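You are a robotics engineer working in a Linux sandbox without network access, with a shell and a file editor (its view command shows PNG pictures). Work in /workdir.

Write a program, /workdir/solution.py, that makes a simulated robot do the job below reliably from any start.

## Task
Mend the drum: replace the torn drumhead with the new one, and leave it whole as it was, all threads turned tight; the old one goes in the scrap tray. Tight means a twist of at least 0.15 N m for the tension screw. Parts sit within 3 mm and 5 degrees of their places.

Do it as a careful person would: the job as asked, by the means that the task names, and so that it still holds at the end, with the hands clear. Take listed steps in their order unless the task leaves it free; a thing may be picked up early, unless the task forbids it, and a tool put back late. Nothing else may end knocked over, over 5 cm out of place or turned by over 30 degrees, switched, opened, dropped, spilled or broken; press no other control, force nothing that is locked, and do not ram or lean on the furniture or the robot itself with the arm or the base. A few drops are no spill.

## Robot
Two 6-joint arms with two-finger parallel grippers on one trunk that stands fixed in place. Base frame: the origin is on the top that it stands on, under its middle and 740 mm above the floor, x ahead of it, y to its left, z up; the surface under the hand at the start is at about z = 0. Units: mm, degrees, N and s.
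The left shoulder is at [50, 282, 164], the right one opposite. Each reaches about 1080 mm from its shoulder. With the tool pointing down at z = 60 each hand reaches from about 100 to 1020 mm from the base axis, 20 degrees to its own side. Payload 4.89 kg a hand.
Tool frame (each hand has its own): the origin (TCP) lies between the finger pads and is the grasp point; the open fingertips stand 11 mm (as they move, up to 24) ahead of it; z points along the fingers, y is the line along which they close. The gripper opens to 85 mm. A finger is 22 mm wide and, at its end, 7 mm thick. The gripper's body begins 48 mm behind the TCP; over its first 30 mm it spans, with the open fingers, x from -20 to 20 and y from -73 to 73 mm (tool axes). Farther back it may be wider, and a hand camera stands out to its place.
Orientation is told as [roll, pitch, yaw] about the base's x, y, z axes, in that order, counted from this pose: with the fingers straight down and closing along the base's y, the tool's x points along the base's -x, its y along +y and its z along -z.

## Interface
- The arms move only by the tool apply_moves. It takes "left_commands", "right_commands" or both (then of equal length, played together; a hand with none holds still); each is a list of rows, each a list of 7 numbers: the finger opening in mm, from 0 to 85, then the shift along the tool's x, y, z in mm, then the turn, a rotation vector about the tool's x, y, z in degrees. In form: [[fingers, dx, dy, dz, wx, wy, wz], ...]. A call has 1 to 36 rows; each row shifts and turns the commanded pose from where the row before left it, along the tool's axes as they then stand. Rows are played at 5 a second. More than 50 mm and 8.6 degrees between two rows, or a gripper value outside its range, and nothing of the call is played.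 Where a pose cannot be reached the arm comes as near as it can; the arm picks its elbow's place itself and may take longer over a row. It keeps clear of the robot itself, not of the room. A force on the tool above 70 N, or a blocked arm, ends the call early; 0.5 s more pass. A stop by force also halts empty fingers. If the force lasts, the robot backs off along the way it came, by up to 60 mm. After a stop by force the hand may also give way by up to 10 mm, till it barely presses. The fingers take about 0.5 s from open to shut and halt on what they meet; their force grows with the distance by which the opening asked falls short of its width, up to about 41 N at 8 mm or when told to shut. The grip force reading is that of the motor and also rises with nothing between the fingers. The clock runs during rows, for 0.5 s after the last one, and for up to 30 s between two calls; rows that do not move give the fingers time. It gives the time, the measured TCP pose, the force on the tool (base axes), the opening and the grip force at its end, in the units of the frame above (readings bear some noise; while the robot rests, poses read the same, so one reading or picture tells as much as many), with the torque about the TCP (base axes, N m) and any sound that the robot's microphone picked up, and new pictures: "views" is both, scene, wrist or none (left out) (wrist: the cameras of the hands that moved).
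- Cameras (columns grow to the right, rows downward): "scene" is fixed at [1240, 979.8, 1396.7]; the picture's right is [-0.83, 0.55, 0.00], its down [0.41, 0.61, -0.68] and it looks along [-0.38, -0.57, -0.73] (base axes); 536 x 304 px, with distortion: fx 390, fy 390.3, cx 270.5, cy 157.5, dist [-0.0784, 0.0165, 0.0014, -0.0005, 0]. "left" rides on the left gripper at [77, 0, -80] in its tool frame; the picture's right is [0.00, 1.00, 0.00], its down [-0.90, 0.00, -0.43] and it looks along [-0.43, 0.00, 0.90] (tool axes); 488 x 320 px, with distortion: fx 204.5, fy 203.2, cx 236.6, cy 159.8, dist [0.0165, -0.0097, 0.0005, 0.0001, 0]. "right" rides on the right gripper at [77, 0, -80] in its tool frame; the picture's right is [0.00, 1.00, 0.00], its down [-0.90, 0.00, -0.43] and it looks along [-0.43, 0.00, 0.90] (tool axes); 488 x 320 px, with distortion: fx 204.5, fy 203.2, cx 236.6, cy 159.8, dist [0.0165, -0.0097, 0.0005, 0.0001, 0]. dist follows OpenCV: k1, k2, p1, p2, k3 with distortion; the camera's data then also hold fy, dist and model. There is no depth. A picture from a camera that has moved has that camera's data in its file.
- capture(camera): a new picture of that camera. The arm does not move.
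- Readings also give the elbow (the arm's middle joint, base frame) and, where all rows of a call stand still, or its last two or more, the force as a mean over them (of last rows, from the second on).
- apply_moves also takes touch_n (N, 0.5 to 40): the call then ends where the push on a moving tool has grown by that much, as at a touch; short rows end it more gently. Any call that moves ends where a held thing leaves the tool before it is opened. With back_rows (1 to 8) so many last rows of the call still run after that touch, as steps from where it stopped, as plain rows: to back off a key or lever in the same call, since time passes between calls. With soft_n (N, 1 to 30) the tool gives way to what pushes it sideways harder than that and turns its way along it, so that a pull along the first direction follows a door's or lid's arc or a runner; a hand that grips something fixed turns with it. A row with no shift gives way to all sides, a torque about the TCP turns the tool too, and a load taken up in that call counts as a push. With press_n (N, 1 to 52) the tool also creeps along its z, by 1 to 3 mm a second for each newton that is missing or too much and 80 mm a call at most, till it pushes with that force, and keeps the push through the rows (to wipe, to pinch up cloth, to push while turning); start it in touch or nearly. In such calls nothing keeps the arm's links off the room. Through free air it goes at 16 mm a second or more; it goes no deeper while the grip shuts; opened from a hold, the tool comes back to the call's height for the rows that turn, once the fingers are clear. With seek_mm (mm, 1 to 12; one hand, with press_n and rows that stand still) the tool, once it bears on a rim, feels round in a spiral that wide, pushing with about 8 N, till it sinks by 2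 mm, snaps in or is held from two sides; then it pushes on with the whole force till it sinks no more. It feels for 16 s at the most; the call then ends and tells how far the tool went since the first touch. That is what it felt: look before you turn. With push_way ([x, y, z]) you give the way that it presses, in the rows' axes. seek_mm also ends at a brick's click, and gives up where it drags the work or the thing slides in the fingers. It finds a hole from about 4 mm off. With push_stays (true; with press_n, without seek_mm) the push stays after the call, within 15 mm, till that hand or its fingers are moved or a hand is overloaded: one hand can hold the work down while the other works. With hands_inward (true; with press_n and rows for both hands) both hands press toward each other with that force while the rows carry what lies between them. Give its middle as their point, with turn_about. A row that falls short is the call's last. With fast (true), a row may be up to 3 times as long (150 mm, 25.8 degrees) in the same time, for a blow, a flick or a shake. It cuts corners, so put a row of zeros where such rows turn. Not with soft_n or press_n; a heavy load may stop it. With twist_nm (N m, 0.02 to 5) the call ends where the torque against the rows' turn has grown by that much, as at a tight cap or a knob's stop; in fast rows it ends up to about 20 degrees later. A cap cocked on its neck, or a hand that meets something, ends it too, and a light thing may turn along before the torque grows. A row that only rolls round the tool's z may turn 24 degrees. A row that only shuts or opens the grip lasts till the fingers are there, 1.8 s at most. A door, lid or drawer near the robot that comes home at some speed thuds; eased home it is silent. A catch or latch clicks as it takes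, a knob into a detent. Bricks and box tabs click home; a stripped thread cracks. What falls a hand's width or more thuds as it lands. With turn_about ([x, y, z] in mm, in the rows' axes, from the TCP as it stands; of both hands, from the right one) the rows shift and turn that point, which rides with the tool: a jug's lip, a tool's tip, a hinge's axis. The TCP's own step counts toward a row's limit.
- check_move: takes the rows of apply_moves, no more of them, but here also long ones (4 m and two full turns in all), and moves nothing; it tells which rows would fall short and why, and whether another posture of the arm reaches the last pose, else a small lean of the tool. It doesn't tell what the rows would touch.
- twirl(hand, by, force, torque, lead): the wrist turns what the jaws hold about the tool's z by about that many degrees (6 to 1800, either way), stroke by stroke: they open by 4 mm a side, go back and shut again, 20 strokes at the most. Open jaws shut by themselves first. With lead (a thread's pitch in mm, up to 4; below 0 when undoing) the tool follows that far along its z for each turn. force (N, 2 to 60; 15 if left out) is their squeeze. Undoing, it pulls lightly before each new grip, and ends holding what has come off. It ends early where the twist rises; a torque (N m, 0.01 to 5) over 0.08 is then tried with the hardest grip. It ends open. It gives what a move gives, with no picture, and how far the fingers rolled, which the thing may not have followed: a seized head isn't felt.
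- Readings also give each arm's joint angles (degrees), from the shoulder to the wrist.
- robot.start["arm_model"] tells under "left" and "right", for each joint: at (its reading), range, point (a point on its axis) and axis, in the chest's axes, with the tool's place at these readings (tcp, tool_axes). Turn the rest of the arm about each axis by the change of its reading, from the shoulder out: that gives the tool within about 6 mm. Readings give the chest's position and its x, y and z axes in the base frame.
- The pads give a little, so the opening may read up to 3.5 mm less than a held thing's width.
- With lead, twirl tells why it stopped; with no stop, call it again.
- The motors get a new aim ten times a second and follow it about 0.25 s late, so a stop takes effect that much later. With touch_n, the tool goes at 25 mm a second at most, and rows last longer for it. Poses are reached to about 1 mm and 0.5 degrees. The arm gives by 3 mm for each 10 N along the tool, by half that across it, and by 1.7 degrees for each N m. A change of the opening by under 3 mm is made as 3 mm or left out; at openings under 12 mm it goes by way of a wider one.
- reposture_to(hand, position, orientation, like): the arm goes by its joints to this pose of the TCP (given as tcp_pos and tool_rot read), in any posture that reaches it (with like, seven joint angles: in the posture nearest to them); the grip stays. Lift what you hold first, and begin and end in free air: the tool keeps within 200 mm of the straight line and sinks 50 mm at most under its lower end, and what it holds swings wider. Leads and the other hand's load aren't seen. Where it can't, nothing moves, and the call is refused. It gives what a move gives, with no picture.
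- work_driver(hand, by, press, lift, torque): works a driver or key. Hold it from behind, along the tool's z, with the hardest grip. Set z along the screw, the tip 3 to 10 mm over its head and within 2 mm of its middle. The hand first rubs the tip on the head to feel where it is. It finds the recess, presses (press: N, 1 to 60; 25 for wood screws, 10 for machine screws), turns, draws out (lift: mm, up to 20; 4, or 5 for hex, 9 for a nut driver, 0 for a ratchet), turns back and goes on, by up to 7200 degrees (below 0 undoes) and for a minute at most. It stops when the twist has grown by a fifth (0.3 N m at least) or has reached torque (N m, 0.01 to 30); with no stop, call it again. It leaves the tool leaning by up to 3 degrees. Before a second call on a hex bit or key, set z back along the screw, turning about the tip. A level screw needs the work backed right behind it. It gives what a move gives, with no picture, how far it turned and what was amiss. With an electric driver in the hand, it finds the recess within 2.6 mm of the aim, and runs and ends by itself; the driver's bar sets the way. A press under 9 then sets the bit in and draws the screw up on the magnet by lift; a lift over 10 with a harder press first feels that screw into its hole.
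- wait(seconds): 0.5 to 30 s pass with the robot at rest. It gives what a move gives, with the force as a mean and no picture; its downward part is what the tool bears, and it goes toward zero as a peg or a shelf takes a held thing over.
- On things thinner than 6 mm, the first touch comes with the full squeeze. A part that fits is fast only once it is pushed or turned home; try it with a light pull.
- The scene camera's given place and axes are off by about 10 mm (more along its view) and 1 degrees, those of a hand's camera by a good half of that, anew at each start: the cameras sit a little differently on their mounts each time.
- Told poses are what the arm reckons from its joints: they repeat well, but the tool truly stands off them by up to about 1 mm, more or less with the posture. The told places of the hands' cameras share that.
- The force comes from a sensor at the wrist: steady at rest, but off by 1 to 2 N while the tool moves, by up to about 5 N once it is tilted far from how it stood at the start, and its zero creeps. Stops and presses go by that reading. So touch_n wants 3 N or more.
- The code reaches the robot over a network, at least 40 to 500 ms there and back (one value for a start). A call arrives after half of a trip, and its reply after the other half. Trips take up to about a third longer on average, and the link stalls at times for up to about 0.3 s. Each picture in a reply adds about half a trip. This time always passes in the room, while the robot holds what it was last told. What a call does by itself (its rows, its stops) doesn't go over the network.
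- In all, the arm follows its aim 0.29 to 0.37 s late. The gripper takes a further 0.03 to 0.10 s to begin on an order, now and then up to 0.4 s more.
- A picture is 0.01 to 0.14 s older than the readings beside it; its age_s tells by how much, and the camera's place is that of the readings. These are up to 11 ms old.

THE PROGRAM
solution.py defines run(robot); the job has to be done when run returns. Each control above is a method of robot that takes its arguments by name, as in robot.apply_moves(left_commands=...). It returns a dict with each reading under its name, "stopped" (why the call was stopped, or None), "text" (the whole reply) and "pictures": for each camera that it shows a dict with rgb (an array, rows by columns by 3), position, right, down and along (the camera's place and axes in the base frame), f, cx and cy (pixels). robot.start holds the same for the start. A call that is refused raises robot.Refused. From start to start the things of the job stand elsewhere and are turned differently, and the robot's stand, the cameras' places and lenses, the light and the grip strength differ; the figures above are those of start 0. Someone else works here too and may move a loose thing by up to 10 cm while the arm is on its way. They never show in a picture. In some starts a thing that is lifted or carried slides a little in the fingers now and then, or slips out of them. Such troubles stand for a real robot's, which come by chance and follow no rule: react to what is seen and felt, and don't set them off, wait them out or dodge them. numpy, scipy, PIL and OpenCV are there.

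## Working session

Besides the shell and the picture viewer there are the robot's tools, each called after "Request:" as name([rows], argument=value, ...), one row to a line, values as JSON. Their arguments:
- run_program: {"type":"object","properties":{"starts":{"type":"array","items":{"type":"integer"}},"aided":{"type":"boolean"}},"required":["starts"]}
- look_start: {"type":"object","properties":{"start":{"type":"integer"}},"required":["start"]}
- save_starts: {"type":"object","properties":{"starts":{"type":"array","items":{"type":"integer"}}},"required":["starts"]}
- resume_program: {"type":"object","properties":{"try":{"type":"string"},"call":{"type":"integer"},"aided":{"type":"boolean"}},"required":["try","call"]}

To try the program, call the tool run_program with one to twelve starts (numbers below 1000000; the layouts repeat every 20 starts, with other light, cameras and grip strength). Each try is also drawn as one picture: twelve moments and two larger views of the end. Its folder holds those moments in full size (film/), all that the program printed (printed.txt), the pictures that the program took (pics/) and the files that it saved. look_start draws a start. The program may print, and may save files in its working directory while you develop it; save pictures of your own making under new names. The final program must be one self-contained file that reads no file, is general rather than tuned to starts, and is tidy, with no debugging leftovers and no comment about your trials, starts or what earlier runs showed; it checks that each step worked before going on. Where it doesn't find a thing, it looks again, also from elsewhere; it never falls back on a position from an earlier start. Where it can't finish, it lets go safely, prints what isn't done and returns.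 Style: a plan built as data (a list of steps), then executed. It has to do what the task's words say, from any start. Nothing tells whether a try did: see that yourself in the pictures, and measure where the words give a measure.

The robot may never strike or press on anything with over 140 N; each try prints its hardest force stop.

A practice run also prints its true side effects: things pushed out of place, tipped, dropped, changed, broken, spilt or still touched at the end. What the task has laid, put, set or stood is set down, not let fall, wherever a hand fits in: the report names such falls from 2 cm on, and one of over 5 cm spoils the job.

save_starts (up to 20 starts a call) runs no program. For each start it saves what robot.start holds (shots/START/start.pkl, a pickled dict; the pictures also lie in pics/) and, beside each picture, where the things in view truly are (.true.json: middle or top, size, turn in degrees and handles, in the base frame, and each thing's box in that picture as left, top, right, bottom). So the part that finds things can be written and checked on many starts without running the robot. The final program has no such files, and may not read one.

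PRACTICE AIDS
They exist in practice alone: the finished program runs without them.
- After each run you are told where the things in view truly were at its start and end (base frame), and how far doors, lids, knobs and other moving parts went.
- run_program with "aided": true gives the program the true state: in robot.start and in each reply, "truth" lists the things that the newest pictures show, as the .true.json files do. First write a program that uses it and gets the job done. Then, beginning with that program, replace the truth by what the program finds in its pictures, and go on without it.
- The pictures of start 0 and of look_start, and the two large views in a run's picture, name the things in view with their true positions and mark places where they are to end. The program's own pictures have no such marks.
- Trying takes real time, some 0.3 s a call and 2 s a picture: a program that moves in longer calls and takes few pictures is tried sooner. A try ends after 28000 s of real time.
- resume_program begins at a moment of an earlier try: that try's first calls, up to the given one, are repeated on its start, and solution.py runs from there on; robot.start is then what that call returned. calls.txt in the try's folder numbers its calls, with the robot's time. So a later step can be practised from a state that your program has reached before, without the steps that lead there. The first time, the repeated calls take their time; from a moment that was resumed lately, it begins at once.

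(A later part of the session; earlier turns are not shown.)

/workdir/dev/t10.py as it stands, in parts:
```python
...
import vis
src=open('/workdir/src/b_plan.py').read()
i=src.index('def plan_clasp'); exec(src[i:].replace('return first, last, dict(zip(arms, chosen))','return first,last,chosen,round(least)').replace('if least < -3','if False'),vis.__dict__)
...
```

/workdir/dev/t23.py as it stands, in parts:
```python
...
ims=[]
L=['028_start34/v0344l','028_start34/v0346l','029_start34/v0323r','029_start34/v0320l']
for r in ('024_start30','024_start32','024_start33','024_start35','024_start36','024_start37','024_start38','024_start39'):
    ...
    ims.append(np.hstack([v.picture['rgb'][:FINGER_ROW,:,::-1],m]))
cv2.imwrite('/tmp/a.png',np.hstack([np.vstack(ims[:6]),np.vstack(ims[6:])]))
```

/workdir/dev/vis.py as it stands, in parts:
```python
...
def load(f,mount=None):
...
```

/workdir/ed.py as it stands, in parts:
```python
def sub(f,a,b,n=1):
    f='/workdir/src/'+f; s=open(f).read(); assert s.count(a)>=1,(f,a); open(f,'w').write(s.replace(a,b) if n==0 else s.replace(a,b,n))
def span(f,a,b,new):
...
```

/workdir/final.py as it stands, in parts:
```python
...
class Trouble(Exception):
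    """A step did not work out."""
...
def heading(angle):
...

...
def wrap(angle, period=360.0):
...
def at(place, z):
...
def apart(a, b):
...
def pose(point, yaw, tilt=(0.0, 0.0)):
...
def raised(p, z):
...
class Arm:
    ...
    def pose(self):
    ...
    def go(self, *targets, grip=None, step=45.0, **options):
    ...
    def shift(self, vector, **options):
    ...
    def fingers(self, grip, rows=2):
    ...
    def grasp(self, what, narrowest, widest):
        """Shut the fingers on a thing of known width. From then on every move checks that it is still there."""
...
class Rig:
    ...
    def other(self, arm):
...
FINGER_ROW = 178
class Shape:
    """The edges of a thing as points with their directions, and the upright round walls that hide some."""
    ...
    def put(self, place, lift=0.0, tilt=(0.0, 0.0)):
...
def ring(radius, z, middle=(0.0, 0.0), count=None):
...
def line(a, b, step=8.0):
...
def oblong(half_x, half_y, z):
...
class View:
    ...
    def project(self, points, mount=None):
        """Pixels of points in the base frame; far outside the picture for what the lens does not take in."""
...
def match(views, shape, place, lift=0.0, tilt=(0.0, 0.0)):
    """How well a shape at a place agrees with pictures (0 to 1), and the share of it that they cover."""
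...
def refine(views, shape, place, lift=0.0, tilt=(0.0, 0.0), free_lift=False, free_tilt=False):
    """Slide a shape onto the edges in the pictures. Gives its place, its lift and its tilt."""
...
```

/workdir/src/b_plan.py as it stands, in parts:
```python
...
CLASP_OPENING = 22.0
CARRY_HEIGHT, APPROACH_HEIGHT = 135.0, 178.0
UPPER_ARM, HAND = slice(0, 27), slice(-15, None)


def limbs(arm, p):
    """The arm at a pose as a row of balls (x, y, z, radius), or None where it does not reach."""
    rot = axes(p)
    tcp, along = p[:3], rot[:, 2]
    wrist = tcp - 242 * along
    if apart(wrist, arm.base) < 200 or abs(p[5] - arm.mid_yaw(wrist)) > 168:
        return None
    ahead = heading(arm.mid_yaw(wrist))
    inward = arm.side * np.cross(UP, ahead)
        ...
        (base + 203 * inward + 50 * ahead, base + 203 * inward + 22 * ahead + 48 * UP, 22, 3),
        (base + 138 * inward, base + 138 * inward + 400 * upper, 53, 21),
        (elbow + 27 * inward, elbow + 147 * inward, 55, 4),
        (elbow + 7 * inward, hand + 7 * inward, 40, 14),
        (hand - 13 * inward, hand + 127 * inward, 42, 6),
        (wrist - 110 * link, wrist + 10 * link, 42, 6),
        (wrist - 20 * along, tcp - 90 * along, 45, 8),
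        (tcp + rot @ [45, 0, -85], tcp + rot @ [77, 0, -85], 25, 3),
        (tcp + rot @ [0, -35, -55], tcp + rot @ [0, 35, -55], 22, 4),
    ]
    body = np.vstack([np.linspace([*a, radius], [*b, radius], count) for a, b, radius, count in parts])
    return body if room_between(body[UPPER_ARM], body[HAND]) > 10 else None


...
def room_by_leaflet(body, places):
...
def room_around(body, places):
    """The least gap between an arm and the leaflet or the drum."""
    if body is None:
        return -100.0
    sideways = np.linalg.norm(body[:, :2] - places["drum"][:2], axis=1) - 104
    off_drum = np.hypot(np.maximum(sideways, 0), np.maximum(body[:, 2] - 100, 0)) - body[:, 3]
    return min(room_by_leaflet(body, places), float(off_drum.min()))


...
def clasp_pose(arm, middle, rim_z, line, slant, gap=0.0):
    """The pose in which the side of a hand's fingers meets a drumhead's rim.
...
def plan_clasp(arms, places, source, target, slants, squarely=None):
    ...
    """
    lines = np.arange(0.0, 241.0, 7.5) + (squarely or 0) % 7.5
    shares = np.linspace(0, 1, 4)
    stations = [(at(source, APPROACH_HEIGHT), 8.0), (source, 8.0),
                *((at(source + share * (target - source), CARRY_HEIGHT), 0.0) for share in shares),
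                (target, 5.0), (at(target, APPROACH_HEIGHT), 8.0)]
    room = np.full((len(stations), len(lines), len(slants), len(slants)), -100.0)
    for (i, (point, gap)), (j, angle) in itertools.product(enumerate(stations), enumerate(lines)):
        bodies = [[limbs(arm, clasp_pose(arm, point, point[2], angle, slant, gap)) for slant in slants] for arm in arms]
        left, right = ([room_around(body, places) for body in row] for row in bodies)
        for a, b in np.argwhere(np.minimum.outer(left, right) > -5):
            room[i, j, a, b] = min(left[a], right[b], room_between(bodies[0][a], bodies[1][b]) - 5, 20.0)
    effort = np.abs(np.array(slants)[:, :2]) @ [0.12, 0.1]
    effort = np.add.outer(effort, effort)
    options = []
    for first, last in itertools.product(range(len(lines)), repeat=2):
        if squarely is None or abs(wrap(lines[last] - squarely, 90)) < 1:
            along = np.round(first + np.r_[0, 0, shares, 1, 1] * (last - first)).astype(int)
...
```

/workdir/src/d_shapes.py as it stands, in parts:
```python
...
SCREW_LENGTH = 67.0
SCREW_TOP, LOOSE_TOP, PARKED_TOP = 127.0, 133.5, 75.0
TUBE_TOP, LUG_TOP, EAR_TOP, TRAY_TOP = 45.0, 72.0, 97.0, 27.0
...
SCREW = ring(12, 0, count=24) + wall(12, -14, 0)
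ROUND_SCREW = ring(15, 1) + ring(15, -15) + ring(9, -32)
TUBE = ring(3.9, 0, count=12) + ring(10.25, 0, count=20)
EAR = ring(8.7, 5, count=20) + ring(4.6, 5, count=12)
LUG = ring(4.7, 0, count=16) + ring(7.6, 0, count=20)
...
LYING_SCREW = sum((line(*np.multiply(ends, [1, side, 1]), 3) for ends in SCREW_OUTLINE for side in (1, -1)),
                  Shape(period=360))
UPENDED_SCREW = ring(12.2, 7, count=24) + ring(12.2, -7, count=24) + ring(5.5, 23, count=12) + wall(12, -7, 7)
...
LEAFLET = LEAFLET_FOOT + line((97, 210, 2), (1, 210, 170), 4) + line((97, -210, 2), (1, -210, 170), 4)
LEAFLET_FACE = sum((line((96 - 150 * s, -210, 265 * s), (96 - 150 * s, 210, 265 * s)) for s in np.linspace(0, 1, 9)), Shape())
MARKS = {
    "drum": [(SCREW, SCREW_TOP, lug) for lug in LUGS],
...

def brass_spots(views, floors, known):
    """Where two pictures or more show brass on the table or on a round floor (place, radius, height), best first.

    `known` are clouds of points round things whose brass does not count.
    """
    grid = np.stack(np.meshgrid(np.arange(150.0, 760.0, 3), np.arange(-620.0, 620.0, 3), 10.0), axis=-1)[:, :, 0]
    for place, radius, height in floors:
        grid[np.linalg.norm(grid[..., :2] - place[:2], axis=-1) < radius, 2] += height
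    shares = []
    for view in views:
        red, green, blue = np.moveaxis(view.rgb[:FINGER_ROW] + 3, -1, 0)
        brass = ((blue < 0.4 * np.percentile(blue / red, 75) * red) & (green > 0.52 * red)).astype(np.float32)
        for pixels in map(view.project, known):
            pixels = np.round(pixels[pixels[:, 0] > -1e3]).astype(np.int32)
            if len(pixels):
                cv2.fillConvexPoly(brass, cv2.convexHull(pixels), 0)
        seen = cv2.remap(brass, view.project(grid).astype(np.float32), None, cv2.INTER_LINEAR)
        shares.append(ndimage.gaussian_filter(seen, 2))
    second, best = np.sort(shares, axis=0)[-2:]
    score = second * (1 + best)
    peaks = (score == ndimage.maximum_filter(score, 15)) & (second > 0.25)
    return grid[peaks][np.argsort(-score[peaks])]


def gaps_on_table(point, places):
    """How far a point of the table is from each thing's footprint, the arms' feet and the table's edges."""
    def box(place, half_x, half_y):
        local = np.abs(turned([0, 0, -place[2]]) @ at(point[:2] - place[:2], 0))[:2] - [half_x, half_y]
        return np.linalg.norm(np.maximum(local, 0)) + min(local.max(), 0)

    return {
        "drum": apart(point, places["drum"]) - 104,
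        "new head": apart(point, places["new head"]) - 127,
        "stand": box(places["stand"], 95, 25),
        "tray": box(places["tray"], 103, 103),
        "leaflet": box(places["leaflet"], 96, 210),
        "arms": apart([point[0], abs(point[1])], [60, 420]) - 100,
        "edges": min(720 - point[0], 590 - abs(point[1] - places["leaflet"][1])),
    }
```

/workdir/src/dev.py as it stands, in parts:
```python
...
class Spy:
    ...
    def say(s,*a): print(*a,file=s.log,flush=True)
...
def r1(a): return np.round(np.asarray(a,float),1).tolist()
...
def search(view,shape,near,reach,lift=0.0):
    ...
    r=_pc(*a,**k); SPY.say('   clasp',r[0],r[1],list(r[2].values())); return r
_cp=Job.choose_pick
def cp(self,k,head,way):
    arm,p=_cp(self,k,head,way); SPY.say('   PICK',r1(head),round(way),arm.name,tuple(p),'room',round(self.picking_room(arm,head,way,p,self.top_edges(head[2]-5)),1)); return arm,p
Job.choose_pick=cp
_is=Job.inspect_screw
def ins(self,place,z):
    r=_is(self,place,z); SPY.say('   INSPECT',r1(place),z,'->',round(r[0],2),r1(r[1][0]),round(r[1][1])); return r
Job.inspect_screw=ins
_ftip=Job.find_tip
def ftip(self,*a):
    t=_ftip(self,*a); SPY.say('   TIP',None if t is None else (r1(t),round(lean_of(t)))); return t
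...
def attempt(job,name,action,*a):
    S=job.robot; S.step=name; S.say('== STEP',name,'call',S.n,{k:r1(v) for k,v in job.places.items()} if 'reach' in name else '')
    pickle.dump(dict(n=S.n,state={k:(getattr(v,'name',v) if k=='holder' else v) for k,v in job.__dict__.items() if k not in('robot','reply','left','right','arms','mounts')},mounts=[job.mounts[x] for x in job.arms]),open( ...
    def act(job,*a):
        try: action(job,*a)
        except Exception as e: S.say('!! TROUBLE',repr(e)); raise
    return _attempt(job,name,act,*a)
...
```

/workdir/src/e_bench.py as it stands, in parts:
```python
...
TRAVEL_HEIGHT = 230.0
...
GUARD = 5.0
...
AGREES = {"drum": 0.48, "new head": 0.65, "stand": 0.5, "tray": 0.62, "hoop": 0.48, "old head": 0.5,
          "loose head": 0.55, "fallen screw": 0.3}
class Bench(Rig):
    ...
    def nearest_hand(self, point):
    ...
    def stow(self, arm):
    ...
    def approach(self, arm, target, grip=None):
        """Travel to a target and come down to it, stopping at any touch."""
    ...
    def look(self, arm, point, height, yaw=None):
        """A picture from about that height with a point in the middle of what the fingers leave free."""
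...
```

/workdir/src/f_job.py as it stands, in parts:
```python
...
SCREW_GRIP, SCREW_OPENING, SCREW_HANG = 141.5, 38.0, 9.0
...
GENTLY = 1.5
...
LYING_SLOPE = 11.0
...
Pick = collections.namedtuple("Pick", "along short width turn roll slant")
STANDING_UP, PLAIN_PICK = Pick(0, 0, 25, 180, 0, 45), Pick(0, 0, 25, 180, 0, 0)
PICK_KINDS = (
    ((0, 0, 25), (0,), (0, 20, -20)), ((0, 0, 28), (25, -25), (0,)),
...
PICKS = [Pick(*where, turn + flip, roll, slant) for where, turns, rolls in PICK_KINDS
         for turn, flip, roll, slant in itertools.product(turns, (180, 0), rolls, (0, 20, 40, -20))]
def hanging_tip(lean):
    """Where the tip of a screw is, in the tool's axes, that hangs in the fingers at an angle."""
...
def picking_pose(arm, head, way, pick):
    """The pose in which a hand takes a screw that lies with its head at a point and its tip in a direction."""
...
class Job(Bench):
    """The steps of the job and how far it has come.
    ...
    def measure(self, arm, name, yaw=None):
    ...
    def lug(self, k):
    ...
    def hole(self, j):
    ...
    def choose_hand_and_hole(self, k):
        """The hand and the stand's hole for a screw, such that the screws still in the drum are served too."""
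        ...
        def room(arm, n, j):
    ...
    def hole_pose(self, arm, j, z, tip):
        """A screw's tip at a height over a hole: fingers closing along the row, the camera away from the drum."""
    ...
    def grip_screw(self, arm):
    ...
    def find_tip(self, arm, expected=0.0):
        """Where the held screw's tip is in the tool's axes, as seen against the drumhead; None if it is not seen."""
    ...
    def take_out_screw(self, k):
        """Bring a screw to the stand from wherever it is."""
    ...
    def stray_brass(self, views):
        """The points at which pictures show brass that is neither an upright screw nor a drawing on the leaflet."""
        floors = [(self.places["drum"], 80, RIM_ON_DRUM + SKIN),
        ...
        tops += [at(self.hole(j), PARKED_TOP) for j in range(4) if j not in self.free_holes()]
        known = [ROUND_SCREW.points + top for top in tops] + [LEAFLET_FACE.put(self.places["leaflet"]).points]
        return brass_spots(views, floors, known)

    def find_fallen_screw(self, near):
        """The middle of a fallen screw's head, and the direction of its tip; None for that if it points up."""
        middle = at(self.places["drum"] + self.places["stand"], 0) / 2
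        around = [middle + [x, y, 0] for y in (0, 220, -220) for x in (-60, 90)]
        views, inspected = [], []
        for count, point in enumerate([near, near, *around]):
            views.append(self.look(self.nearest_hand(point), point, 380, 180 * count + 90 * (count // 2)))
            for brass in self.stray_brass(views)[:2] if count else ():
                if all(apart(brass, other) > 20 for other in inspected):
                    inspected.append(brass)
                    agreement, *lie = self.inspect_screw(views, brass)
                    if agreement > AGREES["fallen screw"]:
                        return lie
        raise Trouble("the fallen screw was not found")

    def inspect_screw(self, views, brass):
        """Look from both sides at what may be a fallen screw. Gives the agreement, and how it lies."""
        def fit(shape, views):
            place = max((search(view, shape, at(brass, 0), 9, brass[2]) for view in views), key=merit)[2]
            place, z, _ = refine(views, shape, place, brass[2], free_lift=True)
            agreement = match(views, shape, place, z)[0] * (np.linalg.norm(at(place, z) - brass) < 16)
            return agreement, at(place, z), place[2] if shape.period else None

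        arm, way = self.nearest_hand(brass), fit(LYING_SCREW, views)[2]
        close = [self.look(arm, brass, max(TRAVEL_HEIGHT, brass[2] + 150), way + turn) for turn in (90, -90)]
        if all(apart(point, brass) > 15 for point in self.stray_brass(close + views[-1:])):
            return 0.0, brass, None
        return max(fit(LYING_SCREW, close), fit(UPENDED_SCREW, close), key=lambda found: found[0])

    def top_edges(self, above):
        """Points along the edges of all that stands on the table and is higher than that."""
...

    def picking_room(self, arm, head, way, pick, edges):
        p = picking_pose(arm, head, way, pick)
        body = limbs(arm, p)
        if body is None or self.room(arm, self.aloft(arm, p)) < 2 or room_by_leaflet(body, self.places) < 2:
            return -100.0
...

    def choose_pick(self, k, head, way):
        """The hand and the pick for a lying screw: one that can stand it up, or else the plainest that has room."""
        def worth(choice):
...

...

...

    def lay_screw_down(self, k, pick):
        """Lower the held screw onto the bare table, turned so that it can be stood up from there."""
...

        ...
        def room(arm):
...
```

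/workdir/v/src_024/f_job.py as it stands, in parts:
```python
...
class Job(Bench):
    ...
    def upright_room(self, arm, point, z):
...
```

```bash
cd /workdir && cat > /tmp/e1.py <<'EOF'
import sys; sys.path.insert(0,'/workdir')
from ed import *
# fingers in the arm model
sub('b_plan.py','UPPER_ARM, HAND = slice(0, 27), slice(-15, None)','UPPER_ARM, HAND, BUT_FINGERS = slice(0, 27), slice(-18, None), slice(0, -3)')
sub('b_plan.py','def limbs(arm, p):','def limbs(arm, p, opening=85.0):')
sub('b_plan.py','''        (tcp + rot @ [0, -35, -55], tcp + rot @ [0, 35, -55], 22, 4),
''','''        (tcp + rot @ [0, -35, -55], tcp + rot @ [0, 35, -55], 22, 4),
        (tcp + rot @ [0, -opening / 2, 5], tcp + rot @ [0, opening / 2, 5], 14, 3),
''')
sub('b_plan.py','''    return min(room_by_leaflet(body, places), float(off_drum.min()))''','''    return min(room_by_leaflet(body, places), float(off_drum[BUT_FINGERS].min()))''')
sub('b_plan.py','''        bodies = [[limbs(arm, clasp_pose(arm, point, point[2], angle, slant, gap)) for slant in slants] for arm in arms]
''','''        bodies = [[limbs(arm, clasp_pose(arm, point, point[2], angle, slant, gap), CLASP_OPENING) for slant in slants]
                  for arm in arms]
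''')
sub('f_job.py','        body = limbs(arm, p)\n','        body = limbs(arm, p, pick.width + 12)\n')
# brass
span('d_shapes.py','def brass_spots','def gaps_on_table','''def brass_in(view, known):
    """Which pixels of a picture show brass, leaving out those round things given as clouds of points."""
    rgb = view.rgb[:FINGER_ROW] + 3
    coolness = rgb[..., 2] / rgb[..., 0]
    on_table = (coolness > np.percentile(coolness, 60)) & (coolness < np.percentile(coolness, 90))
    grey = np.median((rgb / rgb[..., 1:2])[on_table], axis=0)
    hue, saturation, value = np.moveaxis(cv2.cvtColor(rgb / grey, cv2.COLOR_RGB2HSV), -1, 0)
    gleam = (hue > 52) & (hue < 110) & (saturation > 0.15) & (value > 200)
    brass = (gleam | (hue > 30) & (hue < 70) & (saturation > 0.5)).astype(np.float32)
    for pixels in map(view.project, known):
        pixels = np.round(pixels[pixels[:, 0] > -1e3]).astype(np.int32)
        if len(pixels):
            cv2.fillConvexPoly(brass, cv2.convexHull(pixels), 0)
    return brass


def brass_spots(views, floors, known):
    """Where two pictures or more show brass on the table or on a round floor (place, radius, height), best first."""
    grid = np.stack(np.meshgrid(np.arange(150.0, 740.0, 3), np.arange(-620.0, 620.0, 3), 10.0), axis=-1)[:, :, 0]
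    for place, radius, height in floors:
        grid[np.linalg.norm(grid[..., :2] - place[:2], axis=-1) < radius, 2] += height
    shares = [cv2.remap(brass_in(view, known), view.project(grid).astype(np.float32), None, cv2.INTER_LINEAR)
              for view in views]
    second, best = np.sort(ndimage.gaussian_filter(shares, (0, 2.5, 2.5)), axis=0)[-2:]
    score = second * (1 + best)
    peaks = (score == ndimage.maximum_filter(score, 15)) & (second > 0.08)
    return grid[peaks][np.argsort(-score[peaks])]


''')
sub('d_shapes.py','ROUND_SCREW = ring(15, 1) + ring(15, -15) + ring(9, -32)\n','ROUND_SCREW = ring(15, 1) + ring(15, -15) + ring(9, -32)\nROUND_TUBE = ring(12, TUBE_TOP) + ring(12, 3)\n')
sub('f_job.py','''        known = [ROUND_SCREW.points + top for top in tops] + [LEAFLET_FACE.put(self.places["leaflet"]).points]
        return brass_spots(views, floors, known)''','''        known = [ROUND_SCREW.points + top for top in tops] + [ROUND_TUBE.points + self.hole(j) for j in range(4)]
        return brass_spots(views, floors, known + [LEAFLET_FACE.put(self.places["leaflet"]).points])''')
EOF
python /tmp/e1.py && cat > dev/t24.py <<'EOF'
from vis import *
import os,itertools
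def J(v):
    j=Job(Rb); j.__dict__.update(v.d['state']); return j
names=lambda r:[os.path.basename(f)[:-4] for f in sorted(glob.glob(f'/workdir/runs/{r}/v0*.pkl'))]
def screws(v): return [(t['centre'],t['yaw'],t['tilt']) for t in v.truth if 'screw' in t['name'] and 'stand' not in t['name'] and 'centre' in t and t['tilt']>20]
def test(run,wide,fix=None):
    W=[load(f'{run}/{n}') for n in wide]; j=J(W[0])
    if fix: fix(j)
    print(run,screws(W[0]))
    for n in range(2,len(W)+1): print('  ',n,j.stray_brass(W[:n]).astype(int).tolist())
test('028_start34',['v0324l','v0327r','v0329r','v0340l','v0342l'])
test('028_start34',['v0344l','v0346l'])
test('029_start34',['v0323r','v0325r','v0327r','v0330l','v0332l'])
test('029_start34',['v0341r','v0343r'])
def fix(j): j.screws={0:'astray',1:'astray',2:'astray',3:'stand'}; j.hole_of={3:int(np.argmin([apart(j.hole(i),(640,158)) for i in range(4)]))}
test('025_start30',['v0348l','v0350l','v0352l','v0354l','v0356l','v0358l'],fix)
EOF
cd dev && python t24.py
```

```text
028_start34 [([371.0, 125.0, 9.0], 145.0, 79)]
   2 []
   3 []
   4 [[387, 136, 10]]
   5 [[390, 139, 10]]
028_start34 [([371.0, 125.0, 9.0], 145.0, 79)]
   2 [[393, 136, 10]]
029_start34 [([472.0, -83.0, 135.0], -152.0, 180)]
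   2 [[477, -89, 112]]
   3 [[477, -86, 112]]
   4 [[477, -86, 112]]
   5 [[477, -86, 112]]
029_start34 [([472.0, -83.0, 135.0], -152.0, 180)]
   2 [[471, -86, 112]]
025_start30 [([387.0, 255.0, 26.0], 143.0, 107), ([578.0, -13.0, 110.0], -127.0, 79), ([479.0, 75.0, 9.0], 5.0, 79)]
   2 [[399, 271, 10], [252, 178, 10]]
   3 [[399, 271, 10], [252, 178, 10]]
   4 [[471, 97, 10], [399, 271, 10], [561, 7, 112], [252, 178, 10]]
   5 [[564, 7, 112], [471, 97, 10], [399, 271, 10], [252, 178, 10]]
   6 [[564, 7, 112], [471, 97, 10], [399, 271, 10], [252, 178, 10]]
```

```bash
cd /workdir/dev && cat > t25.py <<'EOF'
from vis import *
def J(v):
    j=Job(Rb); j.__dict__.update(v.d['state']); return j
ims=[]
for n in ['028_start34/'+x for x in ['v0324l','v0327r','v0329r','v0340l']]+['025_start30/v0348l','025_start30/v0350l']:
    v=load(n); j=J(v)
    m=brass_in(v,[LEAFLET_FACE.put(j.places['leaflet']).points])
    ims.append(np.hstack([v.picture['rgb'][:FINGER_ROW,:,::-1],np.repeat((m*255).astype(np.uint8)[...,None],3,2)]))
cv2.imwrite('/tmp/a.png',np.vstack(ims))
EOF
python t25.py
```

```text
(no output)
```

View /tmp/a.png

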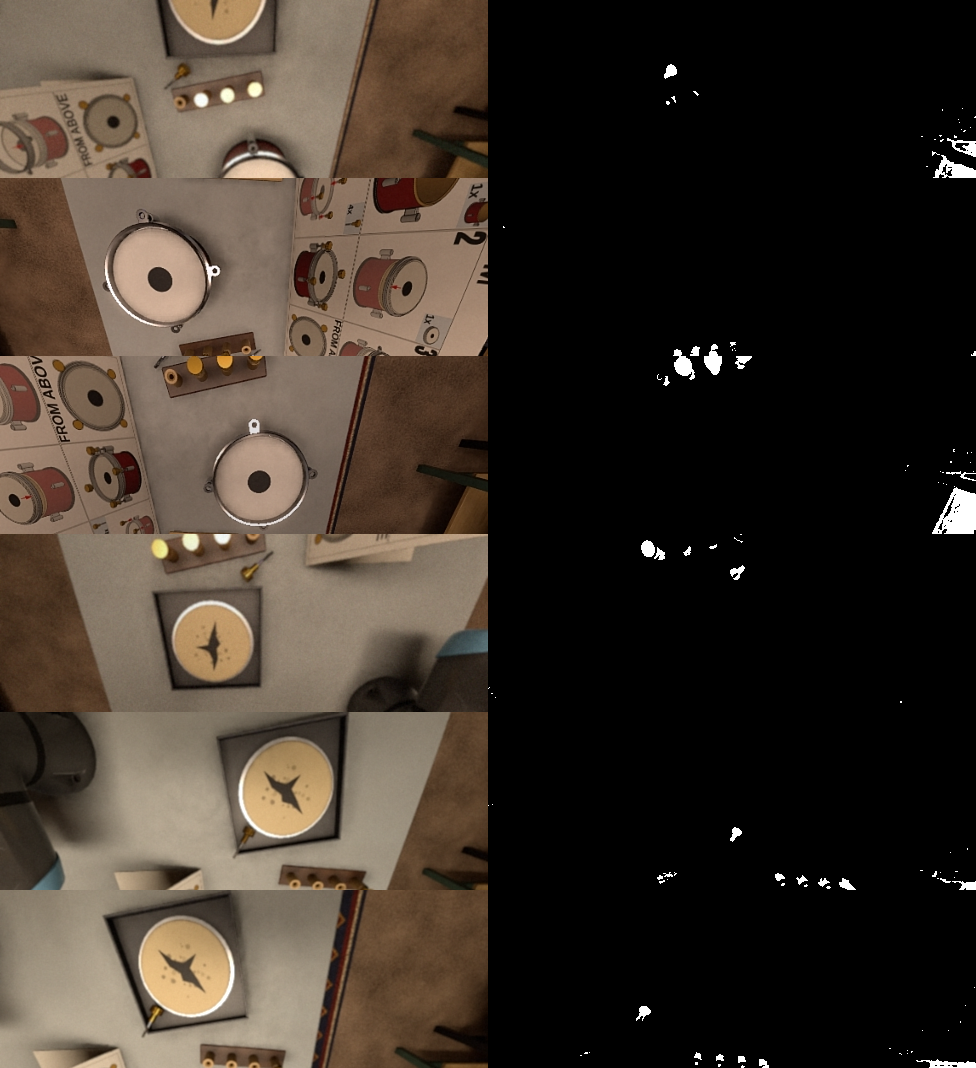

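```bash
cd /workdir && cat > /tmp/e2.py <<'EOF'
import sys; sys.path.insert(0,'/workdir')
from ed import *
sub('d_shapes.py','''LEAFLET_FACE = sum((line((96 - 150 * s, -210, 265 * s), (96 - 150 * s, 210, 265 * s)) for s in np.linspace(0, 1, 9)), Shape())
''','''ROUND_LEAFLET = sum((oblong(96 - 11 * n, 214, 33 * n).put([-7 * n, 0, 0]) for n in range(9)), Shape())
''')
sub('f_job.py','LEAFLET_FACE','ROUND_LEAFLET')
sub('f_job.py','''STANDING_UP, PLAIN_PICK = Pick(0, 0, 25, 180, 0, 45), Pick(0, 0, 25, 180, 0, 0)
''','''STANDING_UP, PLAIN_PICK, TOPPLING = (Pick(0, 0, 25, 180, 0, slant) for slant in (45, 0, -25))
UPENDED_PICKS = [Pick(0, 0, 25, turn, 0, slant) for slant in (45, 0) for turn in range(0, 360, 30)]
''')
span('f_job.py','    def choose_pick','    def lay_screw_down','''    def choose_pick(self, k, head, way, upended):
        """The hand and the pick for a fallen screw: one that can stand it up, or else the plainest that has room."""
        def worth(choice):
            arm, pick = choice
            effort = np.abs([pick.along, pick.short, wrap(pick.turn, 90), pick.roll, pick.slant]) @ [4, 10, 6, 10, 2]
            effort = -4 * pick.slant if upended else effort
            failures = sum(apart(head, point) < 30 and pick[:3] == old[:3] for point, old in self.failed_picks)
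            return min(self.picking_room(arm, head, way, pick, edges), 6.0) - effort / 100 - 3 * failures

        parker, edges = self.choose_hand_and_hole(k)[0], self.top_edges(head[2] - 5)
        if not upended and worth((parker, STANDING_UP)) > 1:
            return parker, STANDING_UP
        best = max(itertools.product(self.arms, UPENDED_PICKS if upended else PICKS), key=worth)
        if worth(best) < -25:
            raise Trouble("no hand has room at the fallen screw")
        return best

    def pick_up_screw(self, k, head, way, upended):
        """Take a fallen screw. Unless the hand can then stand it up, it is laid down where there is more room."""
        arm, pick = self.choose_pick(k, head, way, upended)
        p = picking_pose(arm, head, way, pick)
        self.holder, self.hole_of[k] = arm, self.choose_hand_and_hole(k)[1]
        self.failed_picks.append((head, pick))
        self.stow(self.other(arm))
        self.approach(arm, raised(p, p[2] + 14), pick.width + 12)
        if not arm.go(raised(p, p[2] - 3), step=GENTLY, touch_n=4):
            arm.shift([0, 0, 0.5])
        arm.grasp("screw", pick.width / 4, 30.0)
        self.screws[k], self.tip = "hand", None
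        if not arm.shift([0, 0, 40], step=5, touch_n=GUARD):
            raise Trouble("the screw is caught where it lies")
        self.failed_picks.pop()
        if upended:
            pick = TOPPLING if pick.slant else pick
        elif pick == STANDING_UP:
            self.tip = self.find_tip(arm, 90 - LYING_SLOPE - pick.slant)
        if self.tip is None:
            self.lay_screw_down(k, pick)

''')
span('f_job.py','    def find_fallen_screw','    def top_edges','''    def find_fallen_screw(self, near):
        """The middle of a fallen screw's head, the direction of its tip, and whether it stands on its head."""
        middle = at(self.places["drum"] + self.places["stand"], 0) / 2
        around = [middle + [x, y, 0] for y in (0, 220, -220) for x in (-60, 90)]
        views, inspected = [], []
        for count, point in enumerate([near, near, *around]):
            views.append(self.look(self.nearest_hand(point), point, 380, 180 * count + 90 * (count // 2)))
            for brass in self.stray_brass(views)[:3] if count else ():
                if all(apart(brass, other) > 20 for other in inspected):
                    inspected.append(brass)
                    agreement, *lie = self.inspect_screw(views, brass)
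                    if agreement > AGREES["fallen screw"]:
                        return lie
        raise Trouble("the fallen screw was not found")

    def inspect_screw(self, views, brass):
        """Look from both sides at what may be a fallen screw. Gives the agreement, and how it lies."""
        def fit(shape, views):
            place = max((search(view, shape, at(brass, 0), 12, brass[2]) for view in views), key=merit)[2]
            place, z, _ = refine(views, shape, place, brass[2], free_lift=True)
            agreement = match(views, shape, place, z)[0] * (np.linalg.norm(at(place, z) - brass) < 20)
            return agreement, at(place, z), place[2], shape is UPENDED_SCREW

        arm, way = self.nearest_hand(brass), fit(LYING_SCREW, views)[2]
        close = [self.look(arm, brass, max(TRAVEL_HEIGHT, brass[2] + 150), way + turn) for turn in (90, -90)]
        if all(apart(point, brass) > 15 for point in self.stray_brass(close + views[-1:])):
            return (0.0,)
        return max(fit(LYING_SCREW, close), fit(UPENDED_SCREW, close), key=lambda found: found[0])

''')
span('dev.py','_cp=Job.choose_pick','_ftip=','''_cp=Job.choose_pick
def cp(self,k,head,way,up):
    arm,p=_cp(self,k,head,way,up); SPY.say('   PICK',r1(head),round(way),up,arm.name,tuple(p),'room',round(self.picking_room(arm,head,way,p,self.top_edges(head[2]-5)),1)); return arm,p
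Job.choose_pick=cp
_is=Job.inspect_screw
def ins(self,views,brass):
    r=_is(self,views,brass); SPY.say('   INSPECT',r1(brass),'->',round(r[0],2),*([r1(r[1]),round(r[2]),r[3]] if len(r)>1 else []),'TRUE',fallen(SPY.pic.get('truth'))); return r
Job.inspect_screw=ins
def fallen(truth): return [(t['centre'],t['yaw'],t['tilt']) for t in truth or [] if 'screw' in t['name'] and 'stand' not in t['name'] and 'centre' in t and t['tilt']>12]
''')
sub('dev.py',"'arms','mounts')}","'arms','mounts','failed_picks')}")
EOF
python /tmp/e2.py && cat > v/exp_drop.py <<'EOF'

def drop_one(job,k,kind):
    P=job.places; S=job.robot
    rng=np.random.default_rng(int(abs(P['drum'][0]*1000))%100000+7*kind+k)
    j=job.hole_of[k]; straight=hanging_tip(0)
    arm=max(job.arms,key=lambda a:min(job.upright_room(a,job.lug(k),SCREW_GRIP),job.upright_room(a,job.hole(j),PARKED_TOP),30.0))
    job.measure(arm,'stand',job.hole_pose(arm,j,TUBE_TOP,straight)[5])
    job.holder,job.screws[k],job.tip=arm,'astray',None
    job.approach(arm,job.hole_pose(arm,j,PARKED_TOP-SCREW_LENGTH,straight),SCREW_OPENING)
    job.grip_screw(arm); arm.shift([0,0,45],step=10)
    if kind==0: p=at(job.hole(j),rng.uniform(150,230))+rng.uniform(6,25)*heading(rng.uniform(0,360))
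    elif kind==1: p=at(job.hole(j)+rng.uniform(.2,.6)*(at(P['drum'],0)-job.hole(j)),230)
    else: p=at(P['drum'],230)+rng.uniform(0,70)*heading(rng.uniform(0,360))
    arm.go(raised(arm.aim,p[2])); arm.go(arm.fit(pose(p,arm.aim[5])) if kind else pose(p,arm.aim[5]))
    arm.fingers(40,4); S.say('!! dropped',k,kind,r1(p))
def again(job,k): job.take_out_screw(k)
PLAN=PLAN[:4]
for n,(k,kind) in enumerate(((0,0),(2,2),(0,1))): PLAN+=[(f'drop {n}',drop_one,k,kind),(f'recover {n}',again,k)]
EOF
./mk.sh src/dev.py v/exp_drop.py && cd dev && python t24.py | tail -6
```

```text
025_start30 [([387.0, 255.0, 26.0], 143.0, 107), ([578.0, -13.0, 110.0], -127.0, 79), ([479.0, 75.0, 9.0], 5.0, 79)]
   2 [[399, 271, 10]]
   3 [[399, 271, 10]]
   4 [[471, 97, 10], [399, 271, 10], [561, 7, 112]]
   5 [[564, 7, 112], [471, 97, 10], [399, 271, 10]]
   6 [[564, 7, 112], [471, 97, 10], [399, 271, 10]]
```

Request:
run_program(starts=[42,51,67,68,54,50], aided=true)

```text
start 42: the program ran to its end; ended at 535 s after 231 calls; force stops 0; side effects: none; picture: runs/030_start42/film.png
truly, at the start (base frame, mm): small drum middle [589.0, -124.0, 50.0], turned 89.0 degrees; new drumhead middle [412.0, -317.0, 40.0], turned 88.0 degrees; drum hoop middle [589.0, -124.0, 102.0], turned 89.0 degrees; tension screw middle [522.0, -55.0, 94.0], turned 89.0 degrees; tension screw middle [520.0, -191.0, 94.0], turned 89.0 degrees; tension screw middle [656.0, -193.0, 94.0], turned 89.0 degrees; tension screw middle [658.0, -57.0, 94.0], turned 89.0 degrees; torn drumhead middle [589.0, -124.0, 92.0], turned 89.0 degrees; scrap tray top [475.0, 269.0, 5.0], turned 90.0 degrees; drumhead stand middle [412.0, -317.0, 24.0], turned 88.0 degrees; scrap tray middle [475.0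, 269.0, 14.0], turned 90.0 degrees; screw stand middle [466.0, 78.0, 23.0], turned 114.0 degrees; drum leaflet middle [200.0, -75.0, 133.0], turned 90.0 degrees
truly, at the end (base frame, mm): small drum middle [583.0, -108.0, 50.0], turned 91.0 degrees; new drumhead middle [412.0, -317.0, 40.0], turned 88.0 degrees; drum hoop middle [582.0, -108.0, 102.0], turned 91.0 degrees; tension screw middle [514.0, -41.0, 94.0], turned 91.0 degrees; tension screw middle [444.0, 68.0, 41.0], turned -19.0 degrees; tension screw middle [651.0, -175.0, 94.0], turned 91.0 degrees; tension screw middle [585.0, -128.0, 135.0], turned 161.0 degrees; torn drumhead middle [582.0, -109.0, 92.0], turned 91.0 degrees; scrap tray top [480.0, 276.0, 5.0], turned 90.0 degrees; screw stand middle [466.0, 78.0, 23.0], turned 114.0 degrees; drumhead stand middle [412.0, -317.0, 24.0], turned 88.0 degrees; drum leaflet middle [199.0, -75.0, 133.0], turned 90.0 degrees
recover 0: the screw is not between the fingers
recover 0: the screw is not between the fingers
recover 0: there is no free place for the screw
recover 0: there is no free place for the screw
recover 0: there is no free place for the screw
Not done: recover 0; drop 1; recover 1; drop 2; recover 2
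time 535.4 calls 231 cpu 42

start 51: the program ran to its end; ended at 818 s after 322 calls; force stops 0; side effects: none; picture: runs/030_start51/film.png
truly, at the start (base frame, mm): small drum middle [540.0, -55.0, 50.0], turned 109.0 degrees; new drumhead middle [433.0, -312.0, 40.0], turned 79.0 degrees; drum hoop middle [540.0, -55.0, 102.0], turned 109.0 degrees; tension screw middle [454.0, -13.0, 94.0], turned 109.0 degrees; tension screw middle [498.0, -142.0, 94.0], turned 109.0 degrees; tension screw middle [626.0, -98.0, 94.0], turned 109.0 degrees; tension screw middle [582.0, 31.0, 94.0], turned 109.0 degrees; torn drumhead middle [540.0, -55.0, 92.0], turned 109.0 degrees; scrap tray top [451.0, 276.0, 5.0], turned 103.0 degrees; drumhead stand middle [433.0, -312.0, 24.0], turned 79.0 degrees; screw stand middle [488.0, 107.0, 23.0], turned 93.0 degrees; scrap tray middle [451.0, 276.0, 14.0], turned 103.0 degrees; drum leaflet middle [199.0, -60.0, 133.0], turned 89.0 degrees
truly, at the end (base frame, mm): small drum middle [539.0, -55.0, 50.0], turned 109.0 degrees; new drumhead middle [433.0, -312.0, 40.0], turned 79.0 degrees; drum hoop middle [539.0, -55.0, 102.0], turned 109.0 degrees; tension screw middle [595.0, -148.0, 12.0], turned 45.0 degrees; tension screw middle [497.0, -141.0, 94.0], turned 109.0 degrees; tension screw middle [466.0, 107.0, 41.0], turned -163.0 degrees; tension screw middle [582.0, 31.0, 94.0], turned 109.0 degrees; torn drumhead middle [539.0, -55.0, 92.0], turned 109.0 degrees; scrap tray top [463.0, 277.0, 5.0], turned 103.0 degrees; screw stand middle [489.0, 108.0, 23.0], turned 93.0 degrees; scrap tray middle [463.0, 277.0, 14.0], turned 103.0 degrees; drum leaflet middle [199.0, -60.0, 133.0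], turned 89.0 degrees; drumhead stand middle [433.0, -312.0, 24.0], turned 79.0 degrees
recover 0: the screw is not between the fingers
recover 0: the left hand met something on its way down
recover 0: the left hand met something on its way down
drop 2: the screw is not between the fingers
drop 2: the screw is not between the fingers
drop 2: the screw is not between the fingers
drop 2: the screw is not between the fingers
drop 2: the screw is not between the fingers
Not done: drop 2; recover 2
time 818.3 calls 322 cpu 49

start 67: the program ran to its end; ended at 670 s after 292 calls; force stops 0; side effects: tom thumb screw1 on the floor; picture: runs/030_start67/film.png
truly, at the start (base frame, mm): small drum middle [619.0, -139.0, 50.0], turned 86.0 degrees; new drumhead middle [427.0, -371.0, 40.0], turned 100.0 degrees; drum hoop middle [619.0, -139.0, 102.0], turned 86.0 degrees; tension screw middle [556.0, -67.0, 94.0], turned 86.0 degrees; tension screw middle [547.0, -202.0, 94.0], turned 86.0 degrees; tension screw middle [683.0, -211.0, 94.0], turned 86.0 degrees; tension screw middle [691.0, -75.0, 94.0], turned 86.0 degrees; torn drumhead middle [619.0, -139.0, 92.0], turned 86.0 degrees; scrap tray top [457.0, 230.0, 5.0], turned 96.0 degrees; drumhead stand middle [427.0, -371.0, 24.0], turned 100.0 degrees; screw stand middle [465.0, 14.0, 23.0], turned 107.0 degrees; scrap tray middle [457.0, 230.0, 14.0], turned 96.0 degrees; drum leaflet middle [198.0, -111.0, 133.0], turned 89.0 degrees
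truly, at the end (base frame, mm): small drum middle [616.0, -114.0, 50.0], turned 88.0 degrees; new drumhead middle [427.0, -371.0, 40.0], turned 100.0 degrees; drum hoop middle [615.0, -113.0, 102.0], turned 88.0 degrees; tension screw middle [550.0, -44.0, 94.0], turned 88.0 degrees; tension screw middle [681.0, -184.0, 94.0], turned 88.0 degrees; tension screw middle [629.0, 89.0, 34.0], turned 77.0 degrees; torn drumhead middle [615.0, -115.0, 92.0], turned 88.0 degrees; scrap tray top [459.0, 228.0, 5.0], turned 96.0 degrees; screw stand middle [465.0, 14.0, 23.0], turned 108.0 degrees; drum leaflet middle [197.0, -112.0, 133.0], turned 90.0 degrees; scrap tray middle [459.0, 228.0, 14.0], turned 96.0 degrees; drumhead stand middle [427.0, -371.0, 24.0], turned 100.0 degrees
recover 0: the screw is not between the fingers
recover 1: the screw is not between the fingers
recover 1: the stand was not found
recover 1: the stand was not found
recover 1: the stand was not found
recover 1: the stand was not found
Not done: recover 1; drop 2; recover 2
time 669.8 calls 292 cpu 46

start 68: the program ran to its end; ended at 1053 s after 488 calls; force stops 0; side effects: none; picture: runs/030_start68/film.png
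truly, at the start (base frame, mm): small drum middle [585.0, -147.0, 50.0], turned 133.0 degrees; new drumhead middle [409.0, -390.0, 40.0], turned 88.0 degrees; drum hoop middle [585.0, -147.0, 102.0], turned 133.0 degrees; tension screw middle [489.0, -144.0, 94.0], turned 133.0 degrees; tension screw middle [581.0, -243.0, 94.0], turned 133.0 degrees; tension screw middle [681.0, -151.0, 94.0], turned 133.0 degrees; tension screw middle [588.0, -51.0, 94.0], turned 133.0 degrees; torn drumhead middle [585.0, -147.0, 92.0], turned 133.0 degrees; scrap tray top [457.0, 214.0, 5.0], turned 107.0 degrees; drum leaflet middle [205.0, -152.0, 133.0], turned 90.0 degrees; drumhead stand middle [409.0, -390.0, 24.0], turned 88.0 degrees; screw stand middle [560.0, 13.0, 23.0], turned 91.0 degrees; scrap tray middle [457.0, 214.0, 14.0], turned 107.0 degrees
truly, at the end (base frame, mm): small drum middle [587.0, -147.0, 50.0], turned 133.0 degrees; new drumhead middle [409.0, -390.0, 40.0], turned 88.0 degrees; drum hoop middle [588.0, -147.0, 102.0], turned 133.0 degrees; tension screw middle [541.0, 12.0, 41.0], turned -134.0 degrees; tension screw middle [585.0, -243.0, 94.0], turned 133.0 degrees; tension screw middle [493.0, 11.0, 41.0], turned -75.0 degrees; tension screw middle [590.0, -51.0, 94.0], turned 133.0 degrees; torn drumhead middle [587.0, -147.0, 92.0], turned 133.0 degrees; scrap tray top [470.0, 215.0, 5.0], turned 106.0 degrees; screw stand middle [565.0, 13.0, 23.0], turned 91.0 degrees; scrap tray middle [470.0, 215.0, 14.0], turned 106.0 degrees; drum leaflet middle [205.0, -152.0, 133.0], turned 90.0 degrees; drumhead stand middle [409.0, -390.0, 24.0], turned 88.0 degrees
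recover 0: the screw is not between the fingers
recover 2: the screw is not between the fingers
The drum is mended.
time 1052.8 calls 488 cpu 56

start 54: the program ran to its end; ended at 922 s after 380 calls; force stops 0; side effects: none; picture: runs/030_start54/film.png
truly, at the start (base frame, mm): small drum middle [537.0, -86.0, 50.0], turned 54.0 degrees; new drumhead middle [410.0, -338.0, 40.0], turned 88.0 degrees; drum hoop middle [537.0, -86.0, 102.0], turned 54.0 degrees; tension screw middle [522.0, 9.0, 94.0], turned 54.0 degrees; tension screw middle [442.0, -101.0, 94.0], turned 54.0 degrees; tension screw middle [552.0, -180.0, 94.0], turned 54.0 degrees; tension screw middle [632.0, -70.0, 94.0], turned 54.0 degrees; torn drumhead middle [537.0, -86.0, 92.0], turned 54.0 degrees; scrap tray top [461.0, 266.0, 5.0], turned 92.0 degrees; screw stand middle [453.0, 98.0, 23.0], turned 101.0 degrees; drumhead stand middle [410.0, -338.0, 24.0], turned 88.0 degrees; scrap tray middle [461.0, 266.0, 14.0], turned 92.0 degrees; drum leaflet middle [197.0, -88.0, 133.0], turned 92.0 degrees
truly, at the end (base frame, mm): small drum middle [536.0, -85.0, 50.0], turned 54.0 degrees; new drumhead middle [410.0, -338.0, 40.0], turned 88.0 degrees; drum hoop middle [535.0, -86.0, 102.0], turned 54.0 degrees; tension screw middle [521.0, 10.0, 94.0], turned 54.0 degrees; tension screw middle [431.0, 93.0, 41.0], turned -158.0 degrees; tension screw middle [551.0, -180.0, 94.0], turned 54.0 degrees; tension screw middle [384.0, 84.0, 41.0], turned -43.0 degrees; torn drumhead middle [535.0, -86.0, 92.0], turned 54.0 degrees; scrap tray top [462.0, 266.0, 5.0], turned 93.0 degrees; screw stand middle [455.0, 97.0, 23.0], turned 101.0 degrees;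 scrap tray middle [462.0, 266.0, 14.0], turned 93.0 degrees; drum leaflet middle [197.0, -88.0, 133.0], turned 92.0 degrees; drumhead stand middle [410.0, -338.0, 24.0], turned 88.0 degrees
recover 0: the screw is not between the fingers
recover 0: the screw is not between the fingers
recover 2: the screw is not between the fingers
The drum is mended.
time 921.8 calls 380 cpu 56

start 50: the program ran to its end; ended at 619 s after 235 calls; force stops 0; side effects: none; picture: runs/030_start50/film.png
truly, at the start (base frame, mm): small drum middle [581.0, -44.0, 50.0], turned 101.0 degrees; new drumhead middle [403.0, -285.0, 40.0], turned 90.0 degrees; drum hoop middle [581.0, -44.0, 102.0], turned 101.0 degrees; tension screw middle [501.0, 9.0, 94.0], turned 101.0 degrees; tension screw middle [527.0, -124.0, 94.0], turned 101.0 degrees; tension screw middle [661.0, -98.0, 94.0], turned 101.0 degrees; tension screw middle [634.0, 36.0, 94.0], turned 101.0 degrees; torn drumhead middle [581.0, -44.0, 92.0], turned 101.0 degrees; scrap tray top [463.0, 348.0, 5.0], turned 99.0 degrees; screw stand middle [570.0, 166.0, 23.0], turned 85.0 degrees; scrap tray middle [463.0, 348.0, 14.0], turned 99.0 degrees; drumhead stand middle [403.0, -285.0, 24.0], turned 90.0 degrees; drum leaflet middle [200.0, -25.0, 133.0], turned 90.0 degrees
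truly, at the end (base frame, mm): small drum middle [580.0, -45.0, 50.0], turned 101.0 degrees; new drumhead middle [403.0, -285.0, 40.0], turned 90.0 degrees; drum hoop middle [581.0, -44.0, 102.0], turned 101.0 degrees; tension screw middle [558.0, -77.0, 110.0], turned -12.0 degrees; tension screw middle [527.0, -125.0, 94.0], turned 101.0 degrees; tension screw middle [564.0, 235.0, 8.0], turned -129.0 degrees; tension screw middle [634.0, 35.0, 94.0], turned 101.0 degrees; torn drumhead middle [581.0, -44.0, 92.0], turned 101.0 degrees; scrap tray top [461.0, 353.0, 5.0], turned 99.0 degrees; screw stand middle [572.0, 164.0, 23.0], turned 86.0 degrees; scrap tray middle [461.0, 353.0, 14.0], turned 99.0 degrees; drumhead stand middle [403.0, -285.0, 24.0], turned 90.0 degrees; drum leaflet middle [200.0, -25.0, 133.0], turned 90.0 degrees
recover 0: the screw is not between the fingers
recover 1: the screw is not between the fingers
drop 2: the screw is not between the fingers
drop 2: the screw is not between the fingers
drop 2: the screw is not between the fingers
drop 2: the screw is not between the fingers
drop 2: the screw is not between the fingers
Not done: drop 2; recover 2
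time 618.9 calls 235 cpu 36
```

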